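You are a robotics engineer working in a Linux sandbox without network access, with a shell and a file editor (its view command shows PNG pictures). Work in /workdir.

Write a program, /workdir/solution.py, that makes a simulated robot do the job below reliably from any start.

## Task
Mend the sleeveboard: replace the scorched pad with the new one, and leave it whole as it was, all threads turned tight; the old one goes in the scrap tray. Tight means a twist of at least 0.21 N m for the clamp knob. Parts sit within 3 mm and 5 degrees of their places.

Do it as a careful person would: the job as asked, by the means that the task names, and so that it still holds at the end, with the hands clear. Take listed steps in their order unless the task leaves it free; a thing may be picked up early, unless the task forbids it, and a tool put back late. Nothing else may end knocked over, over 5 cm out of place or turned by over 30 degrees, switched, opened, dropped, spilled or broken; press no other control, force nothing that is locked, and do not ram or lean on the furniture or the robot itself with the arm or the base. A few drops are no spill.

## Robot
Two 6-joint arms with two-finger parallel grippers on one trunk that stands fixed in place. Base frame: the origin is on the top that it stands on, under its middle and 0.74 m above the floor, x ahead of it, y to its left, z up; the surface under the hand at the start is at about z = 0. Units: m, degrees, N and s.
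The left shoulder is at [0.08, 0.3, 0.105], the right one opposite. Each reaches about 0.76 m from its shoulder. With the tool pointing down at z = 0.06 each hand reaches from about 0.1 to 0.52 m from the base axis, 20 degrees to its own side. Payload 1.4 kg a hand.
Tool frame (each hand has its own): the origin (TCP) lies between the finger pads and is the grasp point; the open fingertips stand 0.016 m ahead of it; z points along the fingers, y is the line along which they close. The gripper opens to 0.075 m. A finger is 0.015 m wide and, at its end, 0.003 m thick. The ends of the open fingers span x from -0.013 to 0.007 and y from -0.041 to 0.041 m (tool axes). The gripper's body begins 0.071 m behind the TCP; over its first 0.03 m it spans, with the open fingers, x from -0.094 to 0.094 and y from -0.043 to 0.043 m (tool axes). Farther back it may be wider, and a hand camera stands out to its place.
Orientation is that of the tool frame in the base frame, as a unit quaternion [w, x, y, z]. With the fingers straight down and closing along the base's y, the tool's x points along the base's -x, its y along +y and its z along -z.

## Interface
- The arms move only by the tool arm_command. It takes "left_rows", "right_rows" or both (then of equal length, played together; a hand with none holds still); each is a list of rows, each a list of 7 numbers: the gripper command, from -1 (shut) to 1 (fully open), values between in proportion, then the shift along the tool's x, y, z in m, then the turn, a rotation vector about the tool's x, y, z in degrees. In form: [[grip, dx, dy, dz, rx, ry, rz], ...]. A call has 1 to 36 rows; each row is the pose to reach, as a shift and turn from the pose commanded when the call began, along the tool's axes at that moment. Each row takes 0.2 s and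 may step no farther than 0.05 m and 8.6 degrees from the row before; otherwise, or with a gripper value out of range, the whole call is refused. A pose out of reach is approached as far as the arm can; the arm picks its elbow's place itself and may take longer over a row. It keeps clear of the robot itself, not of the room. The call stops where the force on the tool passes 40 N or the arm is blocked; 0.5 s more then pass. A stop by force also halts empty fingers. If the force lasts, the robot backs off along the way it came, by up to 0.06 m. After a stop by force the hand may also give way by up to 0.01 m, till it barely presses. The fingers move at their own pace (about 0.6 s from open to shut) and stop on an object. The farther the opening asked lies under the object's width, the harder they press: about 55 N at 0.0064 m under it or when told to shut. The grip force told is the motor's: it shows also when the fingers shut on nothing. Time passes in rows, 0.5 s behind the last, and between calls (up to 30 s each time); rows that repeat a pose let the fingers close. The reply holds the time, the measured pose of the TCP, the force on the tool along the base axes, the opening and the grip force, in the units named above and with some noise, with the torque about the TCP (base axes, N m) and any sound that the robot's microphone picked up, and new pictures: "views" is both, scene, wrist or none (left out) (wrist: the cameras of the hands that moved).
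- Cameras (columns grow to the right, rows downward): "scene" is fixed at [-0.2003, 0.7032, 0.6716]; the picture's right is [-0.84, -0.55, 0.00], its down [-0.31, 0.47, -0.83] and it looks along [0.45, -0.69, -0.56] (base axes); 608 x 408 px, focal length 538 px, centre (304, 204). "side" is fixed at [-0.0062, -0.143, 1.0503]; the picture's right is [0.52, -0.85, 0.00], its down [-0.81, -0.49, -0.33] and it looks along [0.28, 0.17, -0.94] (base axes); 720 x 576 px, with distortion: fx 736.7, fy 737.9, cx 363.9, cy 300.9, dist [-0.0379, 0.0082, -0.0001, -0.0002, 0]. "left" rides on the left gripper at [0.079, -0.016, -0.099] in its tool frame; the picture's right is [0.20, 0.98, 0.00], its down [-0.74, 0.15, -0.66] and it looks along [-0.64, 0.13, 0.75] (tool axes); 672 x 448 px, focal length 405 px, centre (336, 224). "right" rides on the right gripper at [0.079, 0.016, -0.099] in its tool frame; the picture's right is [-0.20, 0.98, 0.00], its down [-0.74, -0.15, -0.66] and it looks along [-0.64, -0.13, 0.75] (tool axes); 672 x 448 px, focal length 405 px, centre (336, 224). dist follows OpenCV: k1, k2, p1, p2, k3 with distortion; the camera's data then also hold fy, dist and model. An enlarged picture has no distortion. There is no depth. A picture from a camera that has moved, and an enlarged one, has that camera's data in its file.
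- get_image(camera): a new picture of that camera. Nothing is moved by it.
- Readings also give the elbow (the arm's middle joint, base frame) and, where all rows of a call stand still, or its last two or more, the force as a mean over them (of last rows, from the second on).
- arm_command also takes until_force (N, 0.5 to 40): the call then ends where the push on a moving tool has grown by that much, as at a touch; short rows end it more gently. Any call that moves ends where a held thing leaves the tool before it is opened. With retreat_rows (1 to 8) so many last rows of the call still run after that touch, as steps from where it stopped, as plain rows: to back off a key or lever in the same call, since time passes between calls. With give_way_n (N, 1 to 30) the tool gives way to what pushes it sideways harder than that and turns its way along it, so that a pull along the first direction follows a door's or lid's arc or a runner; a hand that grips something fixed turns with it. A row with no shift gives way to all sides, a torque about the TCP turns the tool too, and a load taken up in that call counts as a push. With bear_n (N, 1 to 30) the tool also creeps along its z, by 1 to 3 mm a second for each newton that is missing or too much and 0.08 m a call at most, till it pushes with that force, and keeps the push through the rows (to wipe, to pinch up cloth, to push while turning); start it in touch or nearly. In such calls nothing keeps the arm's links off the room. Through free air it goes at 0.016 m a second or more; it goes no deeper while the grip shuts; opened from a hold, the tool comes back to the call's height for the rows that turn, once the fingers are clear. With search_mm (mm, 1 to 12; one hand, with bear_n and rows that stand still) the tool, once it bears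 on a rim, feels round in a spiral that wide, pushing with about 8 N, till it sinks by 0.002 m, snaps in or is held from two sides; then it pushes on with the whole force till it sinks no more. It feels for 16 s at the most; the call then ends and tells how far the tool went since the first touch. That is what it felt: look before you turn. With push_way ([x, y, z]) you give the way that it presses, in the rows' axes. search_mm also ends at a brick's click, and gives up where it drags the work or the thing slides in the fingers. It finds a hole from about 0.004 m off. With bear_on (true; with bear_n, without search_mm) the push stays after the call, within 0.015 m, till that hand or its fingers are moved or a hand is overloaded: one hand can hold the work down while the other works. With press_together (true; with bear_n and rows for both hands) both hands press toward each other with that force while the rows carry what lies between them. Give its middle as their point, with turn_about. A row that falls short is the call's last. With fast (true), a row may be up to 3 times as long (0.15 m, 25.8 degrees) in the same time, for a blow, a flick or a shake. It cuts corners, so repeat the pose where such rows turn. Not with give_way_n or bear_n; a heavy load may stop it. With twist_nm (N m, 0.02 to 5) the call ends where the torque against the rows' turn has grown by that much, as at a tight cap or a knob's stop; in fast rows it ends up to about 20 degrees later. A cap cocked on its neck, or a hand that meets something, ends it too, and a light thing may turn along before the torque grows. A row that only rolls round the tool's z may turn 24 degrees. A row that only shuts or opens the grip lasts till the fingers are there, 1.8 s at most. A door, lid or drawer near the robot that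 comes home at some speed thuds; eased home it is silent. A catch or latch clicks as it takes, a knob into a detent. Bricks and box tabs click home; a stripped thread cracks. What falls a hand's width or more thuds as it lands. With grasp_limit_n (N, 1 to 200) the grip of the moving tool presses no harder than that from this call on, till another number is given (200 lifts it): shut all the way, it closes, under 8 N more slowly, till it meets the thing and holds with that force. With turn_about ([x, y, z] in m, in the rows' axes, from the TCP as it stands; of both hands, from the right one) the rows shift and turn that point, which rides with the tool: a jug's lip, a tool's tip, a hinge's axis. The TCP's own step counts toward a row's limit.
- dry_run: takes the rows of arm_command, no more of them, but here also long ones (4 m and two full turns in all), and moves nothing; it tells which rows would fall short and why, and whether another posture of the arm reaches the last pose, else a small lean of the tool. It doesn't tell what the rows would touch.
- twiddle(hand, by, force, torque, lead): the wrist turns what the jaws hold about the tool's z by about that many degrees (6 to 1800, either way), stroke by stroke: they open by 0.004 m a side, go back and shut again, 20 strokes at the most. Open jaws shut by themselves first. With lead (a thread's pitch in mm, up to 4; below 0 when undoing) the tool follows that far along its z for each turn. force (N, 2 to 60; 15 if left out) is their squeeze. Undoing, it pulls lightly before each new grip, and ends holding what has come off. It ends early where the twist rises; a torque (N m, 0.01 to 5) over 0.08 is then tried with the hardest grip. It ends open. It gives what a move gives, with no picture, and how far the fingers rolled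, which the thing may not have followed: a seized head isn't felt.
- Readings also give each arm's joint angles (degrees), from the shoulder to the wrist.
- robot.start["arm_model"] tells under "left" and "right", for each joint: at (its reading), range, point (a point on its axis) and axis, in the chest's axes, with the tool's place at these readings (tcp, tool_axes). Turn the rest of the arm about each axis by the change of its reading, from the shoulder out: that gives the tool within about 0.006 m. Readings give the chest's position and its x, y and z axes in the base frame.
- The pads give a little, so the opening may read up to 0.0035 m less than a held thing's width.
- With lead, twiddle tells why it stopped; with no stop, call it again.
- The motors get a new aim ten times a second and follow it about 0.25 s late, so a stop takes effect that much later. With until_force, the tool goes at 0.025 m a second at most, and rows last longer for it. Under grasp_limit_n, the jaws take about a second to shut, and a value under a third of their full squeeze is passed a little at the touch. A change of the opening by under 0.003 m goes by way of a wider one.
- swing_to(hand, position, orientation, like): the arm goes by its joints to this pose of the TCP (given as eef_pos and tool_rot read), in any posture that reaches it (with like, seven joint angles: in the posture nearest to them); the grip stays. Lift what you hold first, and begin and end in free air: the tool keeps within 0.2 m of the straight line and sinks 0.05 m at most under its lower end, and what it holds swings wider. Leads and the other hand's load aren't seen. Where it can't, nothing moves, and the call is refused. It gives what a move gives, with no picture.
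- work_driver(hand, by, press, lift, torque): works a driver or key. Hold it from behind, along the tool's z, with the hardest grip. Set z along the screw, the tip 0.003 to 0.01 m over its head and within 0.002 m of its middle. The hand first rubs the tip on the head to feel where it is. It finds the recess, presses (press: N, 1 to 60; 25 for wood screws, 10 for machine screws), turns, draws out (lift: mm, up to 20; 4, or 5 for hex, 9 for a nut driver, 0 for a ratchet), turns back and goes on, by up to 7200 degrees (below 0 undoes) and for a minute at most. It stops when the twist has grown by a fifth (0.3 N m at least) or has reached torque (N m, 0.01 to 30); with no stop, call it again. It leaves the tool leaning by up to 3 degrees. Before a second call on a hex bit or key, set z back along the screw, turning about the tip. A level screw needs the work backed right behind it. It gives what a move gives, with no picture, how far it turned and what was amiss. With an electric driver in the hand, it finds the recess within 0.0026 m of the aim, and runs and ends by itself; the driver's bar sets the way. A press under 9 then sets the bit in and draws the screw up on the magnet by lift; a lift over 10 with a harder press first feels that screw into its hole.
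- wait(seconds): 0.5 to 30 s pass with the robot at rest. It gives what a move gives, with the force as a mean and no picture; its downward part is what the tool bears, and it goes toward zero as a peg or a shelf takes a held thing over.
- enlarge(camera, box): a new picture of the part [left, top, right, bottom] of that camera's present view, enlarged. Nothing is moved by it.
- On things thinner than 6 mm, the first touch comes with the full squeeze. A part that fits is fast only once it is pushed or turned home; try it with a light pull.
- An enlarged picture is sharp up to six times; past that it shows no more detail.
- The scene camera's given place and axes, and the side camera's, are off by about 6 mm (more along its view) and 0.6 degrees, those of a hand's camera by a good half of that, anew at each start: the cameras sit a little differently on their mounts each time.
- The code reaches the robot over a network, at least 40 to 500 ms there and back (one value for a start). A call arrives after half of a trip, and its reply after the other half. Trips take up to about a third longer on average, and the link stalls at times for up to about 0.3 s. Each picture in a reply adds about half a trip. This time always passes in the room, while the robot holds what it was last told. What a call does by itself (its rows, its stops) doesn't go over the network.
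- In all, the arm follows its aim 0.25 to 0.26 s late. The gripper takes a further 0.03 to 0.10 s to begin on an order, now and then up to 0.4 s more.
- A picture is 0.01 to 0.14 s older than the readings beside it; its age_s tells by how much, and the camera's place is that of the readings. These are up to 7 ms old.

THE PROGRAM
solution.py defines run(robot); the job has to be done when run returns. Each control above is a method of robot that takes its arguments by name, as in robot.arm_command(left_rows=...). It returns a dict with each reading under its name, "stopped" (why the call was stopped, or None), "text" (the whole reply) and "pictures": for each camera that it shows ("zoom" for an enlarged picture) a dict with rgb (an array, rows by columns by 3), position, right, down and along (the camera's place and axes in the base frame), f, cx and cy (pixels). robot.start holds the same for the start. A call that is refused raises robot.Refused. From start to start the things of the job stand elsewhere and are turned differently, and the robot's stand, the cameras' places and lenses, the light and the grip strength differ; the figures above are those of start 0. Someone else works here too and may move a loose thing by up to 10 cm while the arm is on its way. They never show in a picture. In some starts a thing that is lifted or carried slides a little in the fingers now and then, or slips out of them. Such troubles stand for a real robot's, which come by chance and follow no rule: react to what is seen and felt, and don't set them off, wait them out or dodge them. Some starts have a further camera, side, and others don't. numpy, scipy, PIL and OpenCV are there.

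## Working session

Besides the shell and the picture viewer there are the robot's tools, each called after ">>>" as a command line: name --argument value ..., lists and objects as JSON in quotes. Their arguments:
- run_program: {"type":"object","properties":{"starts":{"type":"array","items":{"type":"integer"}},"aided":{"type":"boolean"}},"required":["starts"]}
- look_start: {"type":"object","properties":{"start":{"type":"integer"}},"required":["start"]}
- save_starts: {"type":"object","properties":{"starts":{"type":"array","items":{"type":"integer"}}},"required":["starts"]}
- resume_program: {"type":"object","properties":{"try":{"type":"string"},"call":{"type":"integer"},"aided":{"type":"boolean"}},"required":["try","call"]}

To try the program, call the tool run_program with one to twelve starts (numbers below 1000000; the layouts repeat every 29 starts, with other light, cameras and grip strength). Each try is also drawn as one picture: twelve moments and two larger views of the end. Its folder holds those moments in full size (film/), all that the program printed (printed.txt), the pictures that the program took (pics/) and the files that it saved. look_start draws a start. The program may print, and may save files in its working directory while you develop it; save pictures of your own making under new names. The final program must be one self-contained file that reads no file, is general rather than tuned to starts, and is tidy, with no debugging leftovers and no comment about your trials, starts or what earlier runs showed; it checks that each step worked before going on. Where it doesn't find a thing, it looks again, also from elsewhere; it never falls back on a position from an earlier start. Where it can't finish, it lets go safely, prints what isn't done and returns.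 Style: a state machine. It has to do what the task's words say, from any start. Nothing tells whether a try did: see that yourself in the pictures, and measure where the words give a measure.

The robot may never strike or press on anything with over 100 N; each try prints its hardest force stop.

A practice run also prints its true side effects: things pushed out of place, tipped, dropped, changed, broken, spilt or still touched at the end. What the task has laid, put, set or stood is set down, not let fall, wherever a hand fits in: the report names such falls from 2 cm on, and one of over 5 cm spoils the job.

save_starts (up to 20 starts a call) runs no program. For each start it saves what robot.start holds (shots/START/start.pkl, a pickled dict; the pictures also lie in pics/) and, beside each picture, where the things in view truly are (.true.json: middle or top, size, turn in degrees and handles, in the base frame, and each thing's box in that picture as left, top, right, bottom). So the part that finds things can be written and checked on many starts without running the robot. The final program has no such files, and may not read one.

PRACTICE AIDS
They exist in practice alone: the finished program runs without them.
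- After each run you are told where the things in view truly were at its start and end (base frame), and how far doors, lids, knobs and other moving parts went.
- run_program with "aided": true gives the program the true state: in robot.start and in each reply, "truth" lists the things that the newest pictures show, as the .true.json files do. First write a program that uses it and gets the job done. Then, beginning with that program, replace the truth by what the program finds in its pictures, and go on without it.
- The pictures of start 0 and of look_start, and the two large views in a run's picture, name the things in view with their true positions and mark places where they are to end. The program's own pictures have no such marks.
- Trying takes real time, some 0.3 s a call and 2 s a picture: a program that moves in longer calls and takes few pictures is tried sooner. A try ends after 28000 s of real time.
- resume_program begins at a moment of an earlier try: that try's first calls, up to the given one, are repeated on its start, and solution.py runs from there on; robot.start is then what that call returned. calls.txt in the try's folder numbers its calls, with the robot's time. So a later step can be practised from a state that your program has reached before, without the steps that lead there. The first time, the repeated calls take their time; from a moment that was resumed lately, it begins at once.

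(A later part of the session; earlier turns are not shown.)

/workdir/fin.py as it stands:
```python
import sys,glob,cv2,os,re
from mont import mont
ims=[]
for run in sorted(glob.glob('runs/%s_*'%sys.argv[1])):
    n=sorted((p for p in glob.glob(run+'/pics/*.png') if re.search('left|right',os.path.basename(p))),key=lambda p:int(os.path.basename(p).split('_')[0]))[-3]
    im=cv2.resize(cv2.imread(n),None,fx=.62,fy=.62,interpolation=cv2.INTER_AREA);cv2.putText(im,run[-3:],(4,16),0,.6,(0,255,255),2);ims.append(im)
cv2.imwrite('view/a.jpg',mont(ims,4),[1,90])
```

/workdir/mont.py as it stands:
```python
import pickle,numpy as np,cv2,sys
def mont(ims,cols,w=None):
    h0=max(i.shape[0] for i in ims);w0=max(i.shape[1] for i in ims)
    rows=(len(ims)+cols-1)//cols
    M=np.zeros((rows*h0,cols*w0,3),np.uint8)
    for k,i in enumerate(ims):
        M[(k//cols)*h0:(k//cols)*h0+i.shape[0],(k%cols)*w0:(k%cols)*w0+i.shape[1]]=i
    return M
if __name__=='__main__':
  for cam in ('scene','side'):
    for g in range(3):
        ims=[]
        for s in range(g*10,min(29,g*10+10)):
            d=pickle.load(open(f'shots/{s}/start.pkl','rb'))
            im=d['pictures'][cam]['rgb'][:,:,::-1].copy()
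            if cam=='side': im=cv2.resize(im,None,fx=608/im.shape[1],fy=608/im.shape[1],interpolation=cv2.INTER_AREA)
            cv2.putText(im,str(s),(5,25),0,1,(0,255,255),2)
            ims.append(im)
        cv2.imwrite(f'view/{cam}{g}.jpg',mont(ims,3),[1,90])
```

View /workdir/view/a.jpg

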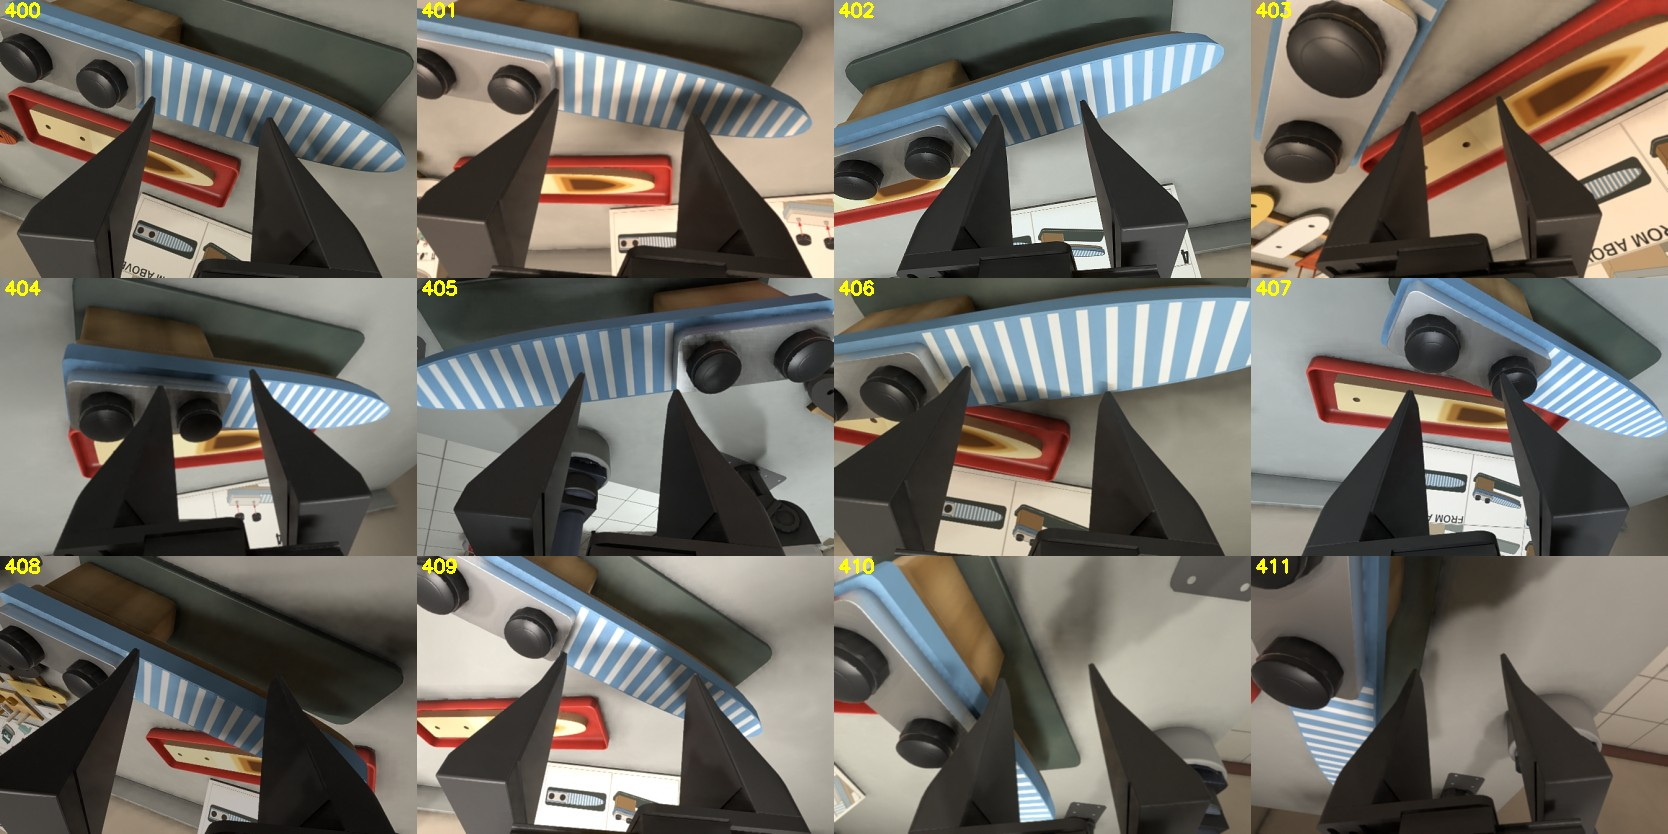

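>>> run_program --starts '[412,413,414,415,416,417,418,419,420,421,422,423]'

```text
start 412: the program ran to its end; ended at 1619 s after 726 calls; force stops 0; side effects: none; picture: runs/032_start412/film.png
truly, at the start (base frame, m): sleeveboard frame middle [0.203, -0.053, 0.06], turned -51.0 degrees; new pad middle [0.438, 0.118, 0.008], turned -95.0 degrees; clamp plate middle [0.266, -0.131, 0.107], turned -51.0 degrees; clamp knob middle [0.247, -0.107, 0.122], turned -51.0 degrees; clamp knob middle [0.285, -0.154, 0.122], turned -51.0 degrees; scorched pad middle [0.205, -0.055, 0.093], turned -51.0 degrees; scrap tray top [0.429, -0.251, 0.004], turned -93.0 degrees; scrap tray middle [0.429, -0.251, 0.013], turned -93.0 degrees; sleeveboard leaflet middle [0.623, -0.11, 0.133], turned -89.0 degrees; insulating board middle [0.414, -0.584, 0.014], turned -90.0 degrees; mica sheet middle [0.336, -0.593, 0.014], turned -90.0 degrees; plate rest middle [0.373, -0.611, 0.006], turned -90.0 degrees; heating element middle [0.492, -0.593, 0.045], turned -90.0 degrees; pressure plate middle [0.258, -0.584, 0.021], turned -90.0 degrees
truly, at the end (base frame, m): sleeveboard frame middle [0.203, -0.053, 0.06], turned -51.0 degrees; new pad middle [0.205, -0.056, 0.093], turned -51.0 degrees; clamp plate middle [0.266, -0.131, 0.107], turned -51.0 degrees; clamp knob middle [0.247, -0.108, 0.122], turned -23.0 degrees; clamp knob middle [0.285, -0.154, 0.122], turned -55.0 degrees; scorched pad middle [0.429, -0.251, 0.012], turned -93.0 degrees; scrap tray top [0.429, -0.251, 0.004], turned -93.0 degrees; pressure plate middle [0.258, -0.584, 0.021], turned -90.0 degrees; mica sheet middle [0.336, -0.593, 0.014], turned -90.0 degrees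; plate rest middle [0.373, -0.611, 0.006], turned -90.0 degrees; insulating board middle [0.414, -0.584, 0.014], turned -90.0 degrees; scrap tray middle [0.429, -0.251, 0.013], turned -93.0 degrees; heating element middle [0.492, -0.593, 0.045], turned -90.0 degrees
The sleeveboard is mended.

start 413: the program ran to its end; ended at 1940 s after 862 calls; force stops 0; side effects: none; picture: runs/032_start413/film.png
truly, at the start (base frame, m): sleeveboard frame middle [0.21, -0.039, 0.06], turned -63.0 degrees; new pad middle [0.42, 0.182, 0.008], turned -108.0 degrees; clamp plate middle [0.256, -0.128, 0.107], turned -63.0 degrees; clamp knob middle [0.242, -0.102, 0.122], turned -63.0 degrees; clamp knob middle [0.27, -0.155, 0.122], turned -63.0 degrees; scorched pad middle [0.211, -0.042, 0.093], turned -63.0 degrees; scrap tray top [0.402, -0.266, 0.004], turned -92.0 degrees; scrap tray middle [0.402, -0.266, 0.013], turned -92.0 degrees; sleeveboard leaflet middle [0.624, -0.111, 0.133], turned -86.0 degrees; insulating board middle [0.414, -0.584, 0.014], turned -90.0 degrees; mica sheet middle [0.336, -0.593, 0.014], turned -90.0 degrees; plate rest middle [0.373, -0.611, 0.006], turned -90.0 degrees; heating element middle [0.492, -0.593, 0.045], turned -90.0 degrees; pressure plate middle [0.258, -0.584, 0.021], turned -90.0 degrees
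truly, at the end (base frame, m): sleeveboard frame middle [0.21, -0.039, 0.06], turned -63.0 degrees; new pad middle [0.213, -0.042, 0.093], turned -63.0 degrees; clamp plate middle [0.257, -0.128, 0.107], turned -63.0 degrees; clamp knob middle [0.242, -0.102, 0.122], turned -16.0 degrees; clamp knob middle [0.27, -0.155, 0.122], turned -18.0 degrees; scorched pad middle [0.402, -0.268, 0.012], turned -93.0 degrees; scrap tray top [0.402, -0.266, 0.004], turned -92.0 degrees; pressure plate middle [0.258, -0.584, 0.021], turned -90.0 degrees; mica sheet middle [0.336, -0.593, 0.014], turned -90.0 degrees; plate rest middle [0.373, -0.611, 0.006], turned -90.0 degrees; insulating board middle [0.414, -0.584, 0.014], turned -90.0 degrees; scrap tray middle [0.402, -0.266, 0.013], turned -92.0 degrees; heating element middle [0.492, -0.593, 0.045], turned -90.0 degrees; brass thumb nut middle [0.4, -0.76, 0.017], turned -90.0 degrees; ceramic sleeve middle [0.456, -0.76, 0.03], turned -90.0 degrees
The sleeveboard is mended.

start 414: the program ran to its end; ended at 1807 s after 750 calls; force stops 0; side effects: none; picture: runs/032_start414/film.png
truly, at the start (base frame, m): sleeveboard frame middle [0.234, 0.188, 0.06], turned -101.0 degrees; new pad middle [0.121, 0.507, 0.008], turned -147.0 degrees; clamp plate middle [0.215, 0.09, 0.107], turned -101.0 degrees; clamp knob middle [0.22, 0.119, 0.122], turned -101.0 degrees; clamp knob middle [0.209, 0.06, 0.122], turned -101.0 degrees; scorched pad middle [0.233, 0.186, 0.093], turned -101.0 degrees; scrap tray top [0.383, 0.22, 0.004], turned -90.0 degrees; ceramic sleeve middle [0.406, -0.31, 0.03], turned -90.0 degrees; ceramic sleeve middle [0.406, -0.355, 0.03], turned -90.0 degrees;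 brass thumb nut middle [0.35, -0.31, 0.017], turned -90.0 degrees; scrap tray middle [0.383, 0.22, 0.013], turned -90.0 degrees; parts board middle [0.378, -0.41, 0.012], turned -90.0 degrees; heating element middle [0.442, -0.143, 0.045], turned -90.0 degrees; insulating board middle [0.364, -0.134, 0.014], turned -90.0 degrees; plate rest middle [0.323, -0.161, 0.006], turned -90.0 degrees; mica sheet middle [0.286, -0.143, 0.014], turned -90.0 degrees
truly, at the end (base frame, m): sleeveboard frame middle [0.233, 0.188, 0.06], turned -101.0 degrees; new pad middle [0.233, 0.184, 0.093], turned -101.0 degrees; clamp plate middle [0.214, 0.09, 0.107], turned -101.0 degrees; clamp knob middle [0.22, 0.119, 0.122], turned -7.0 degrees; clamp knob middle [0.209, 0.06, 0.122], turned -29.0 degrees; scorched pad middle [0.382, 0.218, 0.012], turned 90.0 degrees; scrap tray top [0.383, 0.22, 0.004], turned -90.0 degrees; soleplate middle [0.233, -0.405, 0.04], turned -90.0 degrees; parts board middle [0.378, -0.41, 0.012], turned -90.0 degrees; brass thumb nut middle [0.35, -0.31, 0.017], turned -90.0 degrees; ceramic sleeve middle [0.406, -0.355, 0.03], turned -90.0 degrees; ceramic sleeve middle [0.406, -0.31, 0.03], turned -90.0 degrees; scrap tray middle [0.383, 0.22, 0.013], turned -90.0 degrees; steel cover middle [0.223, -0.686, 0.019], turned -90.0 degrees; mica sheet middle [0.286, -0.143, 0.014], turned -90.0 degrees; plate rest middle [0.323, -0.161, 0.006], turned -90.0 degrees
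The sleeveboard is mended.

start 415: the program ran to its end; ended at 1880 s after 859 calls; force stops 0; side effects: none; picture: runs/032_start415/film.png
truly, at the start (base frame, m): sleeveboard frame middle [0.278, 0.007, 0.06], turned -96.0 degrees; new pad middle [0.224, 0.428, 0.008], turned -74.0 degrees; clamp plate middle [0.266, -0.093, 0.107], turned -96.0 degrees; clamp knob middle [0.27, -0.063, 0.122], turned -96.0 degrees; clamp knob middle [0.263, -0.123, 0.122], turned -96.0 degrees; scorched pad middle [0.277, 0.004, 0.093], turned -96.0 degrees; scrap tray top [0.427, 0.063, 0.004], turned -88.0 degrees; insulating board middle [0.414, -0.284, 0.014], turned -90.0 degrees; plate rest middle [0.373, -0.311, 0.006], turned -90.0 degrees; mica sheet middle [0.336, -0.293, 0.014], turned -90.0 degrees; heating element middle [0.492, -0.293, 0.045], turned -90.0 degrees; pressure plate middle [0.258, -0.284, 0.021], turned -90.0 degrees; brass thumb nut middle [0.4, -0.46, 0.017], turned -90.0 degrees; ceramic sleeve middle [0.456, -0.46, 0.03], turned -90.0 degrees; sleeveboard leaflet middle [0.618, 0.272, 0.133], turned -95.0 degrees; ceramic sleeve middle [0.456, -0.505, 0.03], turned -90.0 degrees
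truly, at the end (base frame, m): sleeveboard frame middle [0.278, 0.006, 0.06], turned -96.0 degrees; new pad middle [0.278, 0.005, 0.093], turned -96.0 degrees; clamp plate middle [0.266, -0.093, 0.107], turned -96.0 degrees; clamp knob middle [0.27, -0.063, 0.122], turned -12.0 degrees; clamp knob middle [0.263, -0.123, 0.122], turned -20.0 degrees; scorched pad middle [0.428, 0.064, 0.012], turned -88.0 degrees; scrap tray top [0.427, 0.063, 0.004], turned -88.0 degrees; pressure plate middle [0.258, -0.284, 0.021], turned -90.0 degrees; soleplate middle [0.283, -0.555, 0.04], turned -90.0 degrees; brass thumb nut middle [0.4, -0.46, 0.017], turned -90.0 degrees; mica sheet middle [0.336, -0.293, 0.014], turned -90.0 degrees; plate rest middle [0.373, -0.311, 0.006], turned -90.0 degrees; ceramic sleeve middle [0.456, -0.46, 0.03], turned -90.0 degrees; insulating board middle [0.414, -0.284, 0.014], turned -90.0 degrees; parts board middle [0.428, -0.56, 0.012], turned -90.0 degrees; heating element middle [0.492, -0.293, 0.045], turned -90.0 degrees
Trouble: the right hand could not be lifted: stopped in row 14 (right hand): the held thing left the tool; the commanded pose is now the measured one.
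Trouble: the left hand could not be lifted: stopped in row 12 (left hand): the held thing left the tool; the commanded pose is now the measured one.
The sleeveboard is mended.

start 416: the program ran to its end; ended at 1641 s after 852 calls; force stops 0; side effects: none; picture: runs/032_start416/film.png
truly, at the start (base frame, m): sleeveboard frame middle [0.183, -0.014, 0.06], turned -123.0 degrees; new pad middle [0.351, 0.327, 0.008], turned 13.0 degrees; clamp plate middle [0.129, -0.098, 0.107], turned -123.0 degrees; clamp knob middle [0.145, -0.073, 0.122], turned -123.0 degrees; clamp knob middle [0.112, -0.123, 0.122], turned -123.0 degrees; scorched pad middle [0.182, -0.016, 0.093], turned -123.0 degrees; scrap tray top [0.403, -0.077, 0.004], turned -93.0 degrees; insulating board middle [0.414, -0.484, 0.014], turned -90.0 degrees; mica sheet middle [0.336, -0.493, 0.014], turned -90.0 degrees; plate rest middle [0.373, -0.511, 0.006], turned -90.0 degrees; scrap tray middle [0.403, -0.077, 0.013], turned -93.0 degrees; heating element middle [0.492, -0.493, 0.045], turned -90.0 degrees; pressure plate middle [0.258, -0.484, 0.021], turned -90.0 degrees; sleeveboard leaflet middle [0.635, 0.082, 0.133], turned -92.0 degrees; brass thumb nut middle [0.4, -0.66, 0.017], turned -90.0 degrees; ceramic sleeve middle [0.456, -0.66, 0.03], turned -90.0 degrees
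truly, at the end (base frame, m): sleeveboard frame middle [0.183, -0.014, 0.06], turned -123.0 degrees; new pad middle [0.182, -0.017, 0.093], turned -124.0 degrees; clamp plate middle [0.128, -0.099, 0.107], turned -124.0 degrees; clamp knob middle [0.144, -0.072, 0.122], turned -168.0 degrees; clamp knob middle [0.111, -0.122, 0.122], turned 1.0 degrees; scorched pad middle [0.405, -0.077, 0.012], turned -94.0 degrees; scrap tray top [0.403, -0.077, 0.004], turned -93.0 degrees; pressure plate middle [0.258, -0.484, 0.021], turned -90.0 degrees; mica sheet middle [0.336, -0.493, 0.014], turned -90.0 degrees; plate rest middle [0.373, -0.511, 0.006], turned -90.0 degrees; insulating board middle [0.414, -0.484, 0.014], turned -90.0 degrees; heating element middle [0.492, -0.493, 0.045], turned -90.0 degrees; brass thumb nut middle [0.4, -0.66, 0.017], turned -90.0 degrees; ceramic sleeve middle [0.456, -0.66, 0.03], turned -90.0 degrees; soleplate middle [0.283, -0.755, 0.04], turned -90.0 degrees; ceramic sleeve middle [0.456, -0.705, 0.03], turned -90.0 degrees
Trouble: the plate is not seen where it was.
The sleeveboard is mended.

start 417: the program ran to its end; ended at 1635 s after 779 calls; force stops 0; side effects: none; picture: runs/032_start417/film.png
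truly, at the start (base frame, m): sleeveboard frame middle [0.265, 0.015, 0.06], turned -99.0 degrees; new pad middle [0.464, 0.314, 0.008], turned -96.0 degrees; clamp plate middle [0.25, -0.084, 0.107], turned -99.0 degrees; clamp knob middle [0.254, -0.054, 0.122], turned -99.0 degrees; clamp knob middle [0.245, -0.113, 0.122], turned -99.0 degrees; scorched pad middle [0.264, 0.013, 0.093], turned -99.0 degrees; scrap tray top [0.432, -0.101, 0.004], turned -96.0 degrees; insulating board middle [0.414, -0.484, 0.014], turned -90.0 degrees; scrap tray middle [0.432, -0.101, 0.013], turned -96.0 degrees; mica sheet middle [0.336, -0.493, 0.014], turned -90.0 degrees; plate rest middle [0.373, -0.511, 0.006], turned -90.0 degrees; heating element middle [0.492, -0.493, 0.045], turned -90.0 degrees; pressure plate middle [0.258, -0.484, 0.021], turned -90.0 degrees; sleeveboard leaflet middle [0.636, 0.082, 0.133], turned -92.0 degrees
truly, at the end (base frame, m): sleeveboard frame middle [0.265, 0.015, 0.06], turned -99.0 degrees; new pad middle [0.266, 0.013, 0.093], turned -99.0 degrees; clamp plate middle [0.249, -0.084, 0.107], turned -99.0 degrees; clamp knob middle [0.255, -0.054, 0.122], turned -69.0 degrees; clamp knob middle [0.246, -0.114, 0.122], turned -107.0 degrees; scorched pad middle [0.431, -0.102, 0.012], turned -96.0 degrees; scrap tray top [0.432, -0.101, 0.004], turned -96.0 degrees; pressure plate middle [0.258, -0.484, 0.021], turned -90.0 degrees; mica sheet middle [0.336, -0.493, 0.014], turned -90.0 degrees; plate rest middle [0.373, -0.511, 0.006], turned -90.0 degrees; insulating board middle [0.414, -0.484, 0.014], turned -90.0 degrees; heating element middle [0.492, -0.493, 0.045], turned -90.0 degrees; brass thumb nut middle [0.4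, -0.66, 0.017], turned -90.0 degrees; ceramic sleeve middle [0.456, -0.66, 0.03], turned -90.0 degrees; ceramic sleeve middle [0.456, -0.705, 0.03], turned -90.0 degrees; soleplate middle [0.283, -0.755, 0.04], turned -90.0 degrees
The sleeveboard is mended.

start 418: the program ran to its end; ended at 1686 s after 800 calls; force stops 0; side effects: none; picture: runs/032_start418/film.png
truly, at the start (base frame, m): sleeveboard frame middle [0.226, -0.054, 0.06], turned -120.0 degrees; new pad middle [0.311, 0.28, 0.008], turned 14.0 degrees; clamp plate middle [0.177, -0.141, 0.107], turned -120.0 degrees; clamp knob middle [0.191, -0.115, 0.122], turned -120.0 degrees; clamp knob middle [0.162, -0.167, 0.122], turned -120.0 degrees; scorched pad middle [0.225, -0.056, 0.093], turned -120.0 degrees; scrap tray top [0.463, -0.035, 0.004], turned -93.0 degrees; insulating board middle [0.414, -0.384, 0.014], turned -90.0 degrees; mica sheet middle [0.336, -0.393, 0.014], turned -90.0 degrees; plate rest middle [0.373, -0.411, 0.006], turned -90.0 degrees; heating element middle [0.492, -0.393, 0.045], turned -90.0 degrees; pressure plate middle [0.258, -0.384, 0.021], turned -90.0 degrees; brass thumb nut middle [0.4, -0.56, 0.017], turned -90.0 degrees; ceramic sleeve middle [0.456, -0.56, 0.03], turned -90.0 degrees; scrap tray middle [0.463, -0.035, 0.013], turned -93.0 degrees; sleeveboard leaflet middle [0.646, 0.136, 0.133], turned -89.0 degrees
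truly, at the end (base frame, m): sleeveboard frame middle [0.226, -0.055, 0.06], turned -120.0 degrees; new pad middle [0.226, -0.057, 0.093], turned -120.0 degrees; clamp plate middle [0.177, -0.141, 0.107], turned -121.0 degrees; clamp knob middle [0.191, -0.115, 0.122], turned -39.0 degrees; clamp knob middle [0.161, -0.167, 0.122], turned 70.0 degrees; scorched pad middle [0.462, -0.037, 0.012], turned -93.0 degrees; scrap tray top [0.463, -0.035, 0.004], turned -93.0 degrees; pressure plate middle [0.258, -0.384, 0.021], turned -90.0 degrees; mica sheet middle [0.336, -0.393, 0.014], turned -90.0 degrees; plate rest middle [0.373, -0.411, 0.006], turned -90.0 degrees; insulating board middle [0.414, -0.384, 0.014], turned -90.0 degrees; brass thumb nut middle [0.4, -0.56, 0.017], turned -90.0 degrees; soleplate middle [0.283, -0.655, 0.04], turned -90.0 degrees; ceramic sleeve middle [0.456, -0.56, 0.03], turned -90.0 degrees; heating element middle [0.492, -0.393, 0.045], turned -90.0 degrees; ceramic sleeve middle [0.456, -0.605, 0.03], turned -90.0 degrees
Trouble: the first knob is not seen where it was.
The sleeveboard is mended.

start 419: the program ran to its end; ended at 1906 s after 811 calls; force stops 0; side effects: none; picture: runs/032_start419/film.png
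truly, at the start (base frame, m): sleeveboard frame middle [0.221, 0.105, 0.06], turned -65.0 degrees; new pad middle [0.338, 0.475, 0.008], turned 18.0 degrees; clamp plate middle [0.263, 0.014, 0.107], turned -65.0 degrees; clamp knob middle [0.25, 0.041, 0.122], turned -65.0 degrees; clamp knob middle [0.275, -0.013, 0.122], turned -65.0 degrees; scorched pad middle [0.222, 0.102, 0.093], turned -65.0 degrees; scrap tray top [0.43, -0.052, 0.004], turned -93.0 degrees; insulating board middle [0.414, -0.384, 0.014], turned -90.0 degrees; mica sheet middle [0.336, -0.393, 0.014], turned -90.0 degrees; plate rest middle [0.373, -0.411, 0.006], turned -90.0 degrees; heating element middle [0.492, -0.393, 0.045], turned -90.0 degrees; pressure plate middle [0.258, -0.384, 0.021], turned -90.0 degrees; scrap tray middle [0.43, -0.052, 0.013], turned -93.0 degrees; sleeveboard leaflet middle [0.619, 0.117, 0.133], turned -87.0 degrees; brass thumb nut middle [0.4, -0.56, 0.017], turned -90.0 degrees; ceramic sleeve middle [0.456, -0.56, 0.03], turned -90.0 degrees
truly, at the end (base frame, m): sleeveboard frame middle [0.221, 0.105, 0.06], turned -66.0 degrees; new pad middle [0.222, 0.103, 0.093], turned -66.0 degrees; clamp plate middle [0.262, 0.014, 0.107], turned -67.0 degrees; clamp knob middle [0.25, 0.041, 0.122], turned -61.0 degrees; clamp knob middle [0.275, -0.013, 0.122], turned -96.0 degrees; scorched pad middle [0.43, -0.051, 0.012], turned -93.0 degrees; scrap tray top [0.43, -0.052, 0.004], turned -93.0 degrees; pressure plate middle [0.258, -0.384, 0.021], turned -90.0 degrees; mica sheet middle [0.336, -0.393, 0.014], turned -90.0 degrees; plate rest middle [0.373, -0.411, 0.006], turned -90.0 degrees; insulating board middle [0.414, -0.384, 0.014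], turned -90.0 degrees; brass thumb nut middle [0.4, -0.56, 0.017], turned -90.0 degrees; ceramic sleeve middle [0.456, -0.56, 0.03], turned -90.0 degrees; soleplate middle [0.283, -0.655, 0.04], turned -90.0 degrees; heating element middle [0.492, -0.393, 0.045], turned -90.0 degrees; ceramic sleeve middle [0.456, -0.605, 0.03], turned -90.0 degrees
Trouble: the new pad is not seen where it was.
The sleeveboard is mended.

start 420: the program ran to its end; ended at 1684 s after 787 calls; force stops 0; side effects: none; picture: runs/032_start420/film.png
truly, at the start (base frame, m): sleeveboard frame middle [0.286, -0.073, 0.06], turned -89.0 degrees; new pad middle [0.298, 0.278, 0.008], turned 25.0 degrees; clamp plate middle [0.288, -0.173, 0.107], turned -89.0 degrees; clamp knob middle [0.288, -0.143, 0.122], turned -89.0 degrees; clamp knob middle [0.289, -0.203, 0.122], turned -89.0 degrees; scorched pad middle [0.286, -0.075, 0.093], turned -89.0 degrees; pressure plate middle [0.258, -0.484, 0.021], turned -90.0 degrees; mica sheet middle [0.336, -0.493, 0.014], turned -90.0 degrees; insulating board middle [0.414, -0.484, 0.014], turned -90.0 degrees; plate rest middle [0.373, -0.511, 0.006], turned -90.0 degrees; heating element middle [0.492, -0.493, 0.045], turned -90.0 degrees; scrap tray middle [0.431, -0.029, 0.013], turned -85.0 degrees; sleeveboard leaflet middle [0.641, 0.073, 0.133], turned -92.0 degrees; brass thumb nut middle [0.4, -0.66, 0.017], turned -90.0 degrees; ceramic sleeve middle [0.456, -0.66, 0.03], turned -90.0 degrees; ceramic sleeve middle [0.456, -0.705, 0.03], turned -90.0 degrees
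truly, at the end (base frame, m): sleeveboard frame middle [0.286, -0.073, 0.06], turned -89.0 degrees; new pad middle [0.288, -0.076, 0.093], turned -89.0 degrees; clamp plate middle [0.289, -0.172, 0.107], turned -89.0 degrees; clamp knob middle [0.288, -0.143, 0.122], turned -15.0 degrees; clamp knob middle [0.289, -0.203, 0.122], turned -45.0 degrees; scorched pad middle [0.431, -0.029, 0.012], turned -85.0 degrees; scrap tray top [0.431, -0.029, 0.004], turned -85.0 degrees; pressure plate middle [0.258, -0.484, 0.021], turned -90.0 degrees; mica sheet middle [0.336, -0.493, 0.014], turned -90.0 degrees; plate rest middle [0.373, -0.511, 0.006], turned -90.0 degrees; insulating board middle [0.414, -0.484, 0.014], turned -90.0 degrees; heating element middle [0.492, -0.493, 0.045], turned -90.0 degrees; brass thumb nut middle [0.4, -0.66, 0.017], turned -90.0 degrees; ceramic sleeve middle [0.456, -0.66, 0.03], turned -90.0 degrees; ceramic sleeve middle [0.456, -0.705, 0.03], turned -90.0 degrees; soleplate middle [0.283, -0.755, 0.04], turned -90.0 degrees
Trouble: the fingers did not close on the second knob.
The sleeveboard is mended.

start 421: the program ran to its end; ended at 1745 s after 832 calls; force stops 0; side effects: none; picture: runs/032_start421/film.png
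truly, at the start (base frame, m): sleeveboard frame middle [0.235, 0.152, 0.06], turned -80.0 degrees; new pad middle [0.41, 0.245, 0.008], turned 89.0 degrees; clamp plate middle [0.253, 0.054, 0.107], turned -80.0 degrees; clamp knob middle [0.247, 0.083, 0.122], turned -80.0 degrees; clamp knob middle [0.258, 0.024, 0.122], turned -80.0 degrees; scorched pad middle [0.235, 0.15, 0.093], turned -80.0 degrees; scrap tray top [0.399, -0.203, 0.004], turned -92.0 degrees; scrap tray middle [0.399, -0.203, 0.013], turned -92.0 degrees; insulating board middle [0.414, -0.484, 0.014], turned -90.0 degrees; mica sheet middle [0.336, -0.493, 0.014], turned -90.0 degrees; plate rest middle [0.373, -0.511, 0.006], turned -90.0 degrees; heating element middle [0.492, -0.493, 0.045], turned -90.0 degrees; pressure plate middle [0.258, -0.484, 0.021], turned -90.0 degrees; sleeveboard leaflet middle [0.605, -0.004, 0.133], turned -91.0 degrees; brass thumb nut middle [0.4, -0.66, 0.017], turned -90.0 degrees; ceramic sleeve middle [0.456, -0.66, 0.03], turned -90.0 degrees
truly, at the end (base frame, m): sleeveboard frame middle [0.235, 0.153, 0.06], turned -80.0 degrees; new pad middle [0.236, 0.151, 0.093], turned -80.0 degrees; clamp plate middle [0.252, 0.055, 0.107], turned -80.0 degrees; clamp knob middle [0.247, 0.084, 0.122], turned -68.0 degrees; clamp knob middle [0.258, 0.025, 0.122], turned 50.0 degrees; scorched pad middle [0.4, -0.203, 0.012], turned -93.0 degrees; scrap tray top [0.399, -0.203, 0.004], turned -92.0 degrees; pressure plate middle [0.258, -0.484, 0.021], turned -90.0 degrees; mica sheet middle [0.336, -0.493, 0.014], turned -90.0 degrees; plate rest middle [0.373, -0.511, 0.006], turned -90.0 degrees; insulating board middle [0.414, -0.484, 0.014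], turned -90.0 degrees; heating element middle [0.492, -0.493, 0.045], turned -90.0 degrees; scrap tray middle [0.399, -0.203, 0.013], turned -92.0 degrees; brass thumb nut middle [0.4, -0.66, 0.017], turned -90.0 degrees; ceramic sleeve middle [0.456, -0.66, 0.03], turned -90.0 degrees; ceramic sleeve middle [0.456, -0.705, 0.03], turned -90.0 degrees
The sleeveboard is mended.

start 422: the program ran to its end; ended at 1790 s after 814 calls; force stops 0; side effects: none; picture: runs/032_start422/film.png
truly, at the start (base frame, m): sleeveboard frame middle [0.203, -0.067, 0.06], turned -86.0 degrees; new pad middle [0.281, 0.374, 0.008], turned 93.0 degrees; clamp plate middle [0.21, -0.167, 0.107], turned -86.0 degrees; clamp knob middle [0.208, -0.137, 0.122], turned -86.0 degrees; clamp knob middle [0.212, -0.197, 0.122], turned -86.0 degrees; scorched pad middle [0.203, -0.07, 0.093], turned -86.0 degrees; scrap tray top [0.365, -0.154, 0.004], turned -87.0 degrees; scrap tray middle [0.365, -0.154, 0.013], turned -87.0 degrees; insulating board middle [0.414, -0.484, 0.014], turned -90.0 degrees; mica sheet middle [0.336, -0.493, 0.014], turned -90.0 degrees; plate rest middle [0.373, -0.511, 0.006], turned -90.0 degrees; heating element middle [0.492, -0.493, 0.045], turned -90.0 degrees; pressure plate middle [0.258, -0.484, 0.021], turned -90.0 degrees; sleeveboard leaflet middle [0.612, 0.089, 0.133], turned -89.0 degrees; brass thumb nut middle [0.4, -0.66, 0.017], turned -90.0 degrees; ceramic sleeve middle [0.456, -0.66, 0.03], turned -90.0 degrees
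truly, at the end (base frame, m): sleeveboard frame middle [0.203, -0.068, 0.06], turned -86.0 degrees; new pad middle [0.203, -0.07, 0.093], turned -86.0 degrees; clamp plate middle [0.21, -0.169, 0.107], turned -86.0 degrees; clamp knob middle [0.208, -0.138, 0.122], turned 169.0 degrees; clamp knob middle [0.212, -0.198, 0.122], turned -94.0 degrees; scorched pad middle [0.366, -0.156, 0.012], turned -87.0 degrees; scrap tray top [0.365, -0.154, 0.004], turned -87.0 degrees; pressure plate middle [0.258, -0.484, 0.021], turned -90.0 degrees; mica sheet middle [0.336, -0.493, 0.014], turned -90.0 degrees; plate rest middle [0.373, -0.511, 0.006], turned -90.0 degrees; insulating board middle [0.414, -0.484, 0.014], turned -90.0 degrees; heating element middle [0.492, -0.493, 0.045], turned -90.0 degrees; brass thumb nut middle [0.4, -0.66, 0.017], turned -90.0 degrees; ceramic sleeve middle [0.456, -0.66, 0.03], turned -90.0 degrees; scrap tray middle [0.365, -0.154, 0.013], turned -87.0 degrees; ceramic sleeve middle [0.456, -0.705, 0.03], turned -90.0 degrees
Trouble: the right hand does not get to its place.
The sleeveboard is mended.

start 423: the program ran to its end; ended at 1742 s after 871 calls; force stops 0; side effects: none; picture: runs/032_start423/film.png
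truly, at the start (base frame, m): sleeveboard frame middle [0.199, -0.05, 0.06], turned -111.0 degrees; new pad middle [0.421, 0.367, 0.008], turned -96.0 degrees; clamp plate middle [0.164, -0.144, 0.107], turned -111.0 degrees; clamp knob middle [0.174, -0.116, 0.122], turned -111.0 degrees; clamp knob middle [0.153, -0.172, 0.122], turned -111.0 degrees; scorched pad middle [0.198, -0.053, 0.093], turned -111.0 degrees; scrap tray top [0.442, -0.138, 0.004], turned -89.0 degrees; scrap tray middle [0.442, -0.138, 0.013], turned -89.0 degrees; insulating board middle [0.414, -0.484, 0.014], turned -90.0 degrees; mica sheet middle [0.336, -0.493, 0.014], turned -90.0 degrees; plate rest middle [0.373, -0.511, 0.006], turned -90.0 degrees; heating element middle [0.492, -0.493, 0.045], turned -90.0 degrees; pressure plate middle [0.258, -0.484, 0.021], turned -90.0 degrees; sleeveboard leaflet middle [0.632, 0.103, 0.133], turned -91.0 degrees; brass thumb nut middle [0.4, -0.66, 0.017], turned -90.0 degrees; ceramic sleeve middle [0.456, -0.66, 0.03], turned -90.0 degrees
truly, at the end (base frame, m): sleeveboard frame middle [0.198, -0.051, 0.06], turned -111.0 degrees; new pad middle [0.197, -0.054, 0.093], turned -111.0 degrees; clamp plate middle [0.164, -0.145, 0.107], turned -111.0 degrees; clamp knob middle [0.174, -0.117, 0.122], turned -4.0 degrees; clamp knob middle [0.153, -0.173, 0.122], turned -91.0 degrees; scorched pad middle [0.443, -0.14, 0.012], turned -90.0 degrees; pressure plate middle [0.258, -0.484, 0.021], turned -90.0 degrees; mica sheet middle [0.336, -0.493, 0.014], turned -90.0 degrees; plate rest middle [0.373, -0.511, 0.006], turned -90.0 degrees; insulating board middle [0.414, -0.484, 0.014], turned -90.0 degrees; heating element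 middle [0.492, -0.493, 0.045], turned -90.0 degrees; brass thumb nut middle [0.4, -0.66, 0.017], turned -90.0 degrees; ceramic sleeve middle [0.456, -0.66, 0.03], turned -90.0 degrees; ceramic sleeve middle [0.456, -0.705, 0.03], turned -90.0 degrees; soleplate middle [0.283, -0.755, 0.04], turned -90.0 degrees; scrap tray middle [0.442, -0.138, 0.013], turned -90.0 degrees
Trouble: the left hand could not be lifted: stopped in row 14 (left hand): the held thing left the tool; the commanded pose is now the measured one.
The sleeveboard is mended.
```

```bash
cd /workdir; cat > meas.py <<'E'
import numpy as np
def meas(R):
  for s,r in R.items():
    f=np.array(r[:2]);u=np.array([np.cos(np.radians(r[2])),np.sin(np.radians(r[2]))])
    print(s,'pad %.1f mm %d deg'%(np.linalg.norm(f+2.5*u-r[3:5]),r[5]-r[2]),'plate %.1f mm %d deg'%(np.linalg.norm(f+100*u-r[6:8]),r[8]-r[2]),'old pad off tray middle %.0f mm'%np.linalg.norm(np.subtract(r[9:11],r[11:13])))
E
python3 - <<'E'
from meas import meas
meas({412:(203,-53,-51,205,-56,-51,266,-131,-51,429,-251,429,-251),413:(210,-39,-63,213,-42,-63,257,-128,-63,402,-268,402,-266),414:(233,188,-101,233,184,-101,214,90,-101,382,218,383,220),
415:(278,6,-96,278,5,-96,266,-93,-96,428,64,427,63),416:(183,-14,-123,182,-17,-124,128,-99,-124,405,-77,403,-77),417:(265,15,-99,266,13,-99,249,-84,-99,431,-102,432,-101),
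418:(226,-55,-120,226,-57,-120,177,-141,-121,462,-37,463,-35),419:(221,105,-66,222,103,-66,262,14,-67,430,-51,430,-52),420:(286,-73,-89,288,-76,-89,289,-172,-89,431,-29,431,-29),
421:(235,153,-80,236,151,-80,252,55,-80,400,-203,399,-203),422:(203,-68,-86,203,-70,-86,210,-169,-86,366,-156,365,-154),423:(198,-51,-111,197,-54,-111,164,-145,-111,443,-140,442,-138)})
E
python3 fin.py 032
```

```text
412 pad 1.1 mm 0 deg plate 0.3 mm 0 deg old pad off tray middle 0 mm
413 pad 2.0 mm 0 deg plate 1.6 mm 0 deg old pad off tray middle 2 mm
414 pad 1.6 mm 0 deg plate 0.2 mm 0 deg old pad off tray middle 2 mm
415 pad 1.5 mm 0 deg plate 1.6 mm 0 deg old pad off tray middle 1 mm
416 pad 1.0 mm -1 deg plate 1.3 mm -1 deg old pad off tray middle 2 mm
417 pad 1.5 mm 0 deg plate 0.4 mm 0 deg old pad off tray middle 1 mm
418 pad 1.3 mm 0 deg plate 1.2 mm -1 deg old pad off tray middle 2 mm
419 pad 0.3 mm 0 deg plate 0.5 mm -1 deg old pad off tray middle 1 mm
420 pad 2.0 mm 0 deg plate 1.6 mm 0 deg old pad off tray middle 0 mm
421 pad 0.7 mm 0 deg plate 0.6 mm 0 deg old pad off tray middle 1 mm
422 pad 0.5 mm 0 deg plate 1.2 mm 0 deg old pad off tray middle 2 mm
423 pad 0.7 mm 0 deg plate 1.9 mm 0 deg old pad off tray middle 2 mm
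```

View /workdir/view/a.jpg

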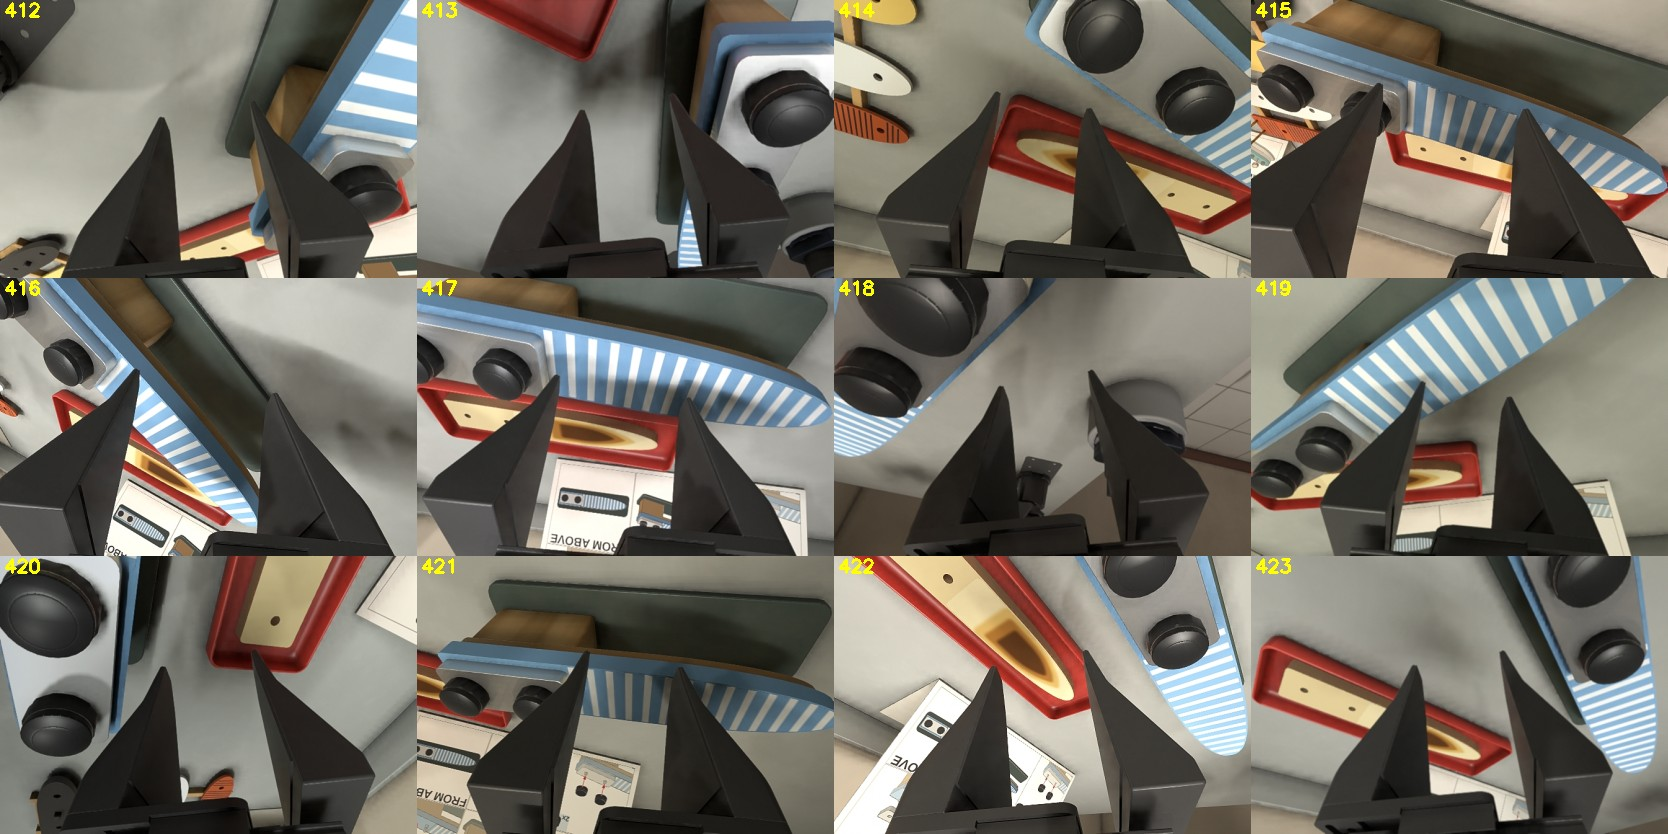

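```bash
cd /workdir && cmp solution.py lib_v2.py && echo same && wc -l solution.py && cat meas.py && cat fin.py && ls
```

```text
same
2184 solution.py
import numpy as np
def meas(R):
  for s,r in R.items():
    f=np.array(r[:2]);u=np.array([np.cos(np.radians(r[2])),np.sin(np.radians(r[2]))])
    print(s,'pad %.1f mm %d deg'%(np.linalg.norm(f+2.5*u-r[3:5]),r[5]-r[2]),'plate %.1f mm %d deg'%(np.linalg.norm(f+100*u-r[6:8]),r[8]-r[2]),'old pad off tray middle %.0f mm'%np.linalg.norm(np.subtract(r[9:11],r[11:13])))
import sys,glob,cv2,os,re
from mont import mont
ims=[]
for run in sorted(glob.glob('runs/%s_*'%sys.argv[1])):
    n=sorted((p for p in glob.glob(run+'/pics/*.png') if re.search('left|right',os.path.basename(p))),key=lambda p:int(os.path.basename(p).split('_')[0]))[-3]
    im=cv2.resize(cv2.imread(n),None,fx=.62,fy=.62,interpolation=cv2.INTER_AREA);cv2.putText(im,run[-3:],(4,16),0,.6,(0,255,255),2);ims.append(im)
cv2.imwrite('view/a.jpg',mont(ims,4),[1,90])
__pycache__
build.sh
calfit.pkl
dbg
dev.py
devtail.py
e1.py
e10.py
e11.py
e12.py
e13.py
e14.py
e15.py
e2.py
e3.py
e4.py
e5.py
e6.py
e7.py
e8.py
e9.py
ed.py
fin.py
g1.py
g2.py
geo.py
kin.py
lib.py
lib_v1.py
lib_v2.py
meas.py
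mont.py
o1.txt
o2.txt
obs.pkl
ov.py
pics
pv.py
pv2.py
rs.sh
runs
shots
show.sh
sol_dev.py
sol_drop.py
solution.py
src
src_bak_ctx5
src_bak_ctx6
src_bak_ctx7
src_bak_ctx8
start0
t1.py
t10.py
t11.py
t12.py
t13.py
t14.py
t15.py
t16.py
t17.py
t18.py
t19.py
t2.py
t20.py
t21.py
t22.py
t23.py
t24.py
t25.py
t26.py
t27.py
t28.py
t29.py
t3.py
t30.py
t31.py
t32.py
t33.py
t34.py
t35.py
t36.py
t37.py
t38.py
t39.py
t4.py
t40.py
t41.py
t42.py
t43.py
t44.py
t45.py
t46.py
t47.py
t48.py
t49.py
t5.py
t50.py
t51.py
t52.py
t53.py
t54.py
t55.py
t56.py
t6.py
t7.py
t8.py
t9.py
tools_truth.py
view
vt.py
x_free.py
x_twist.py
```

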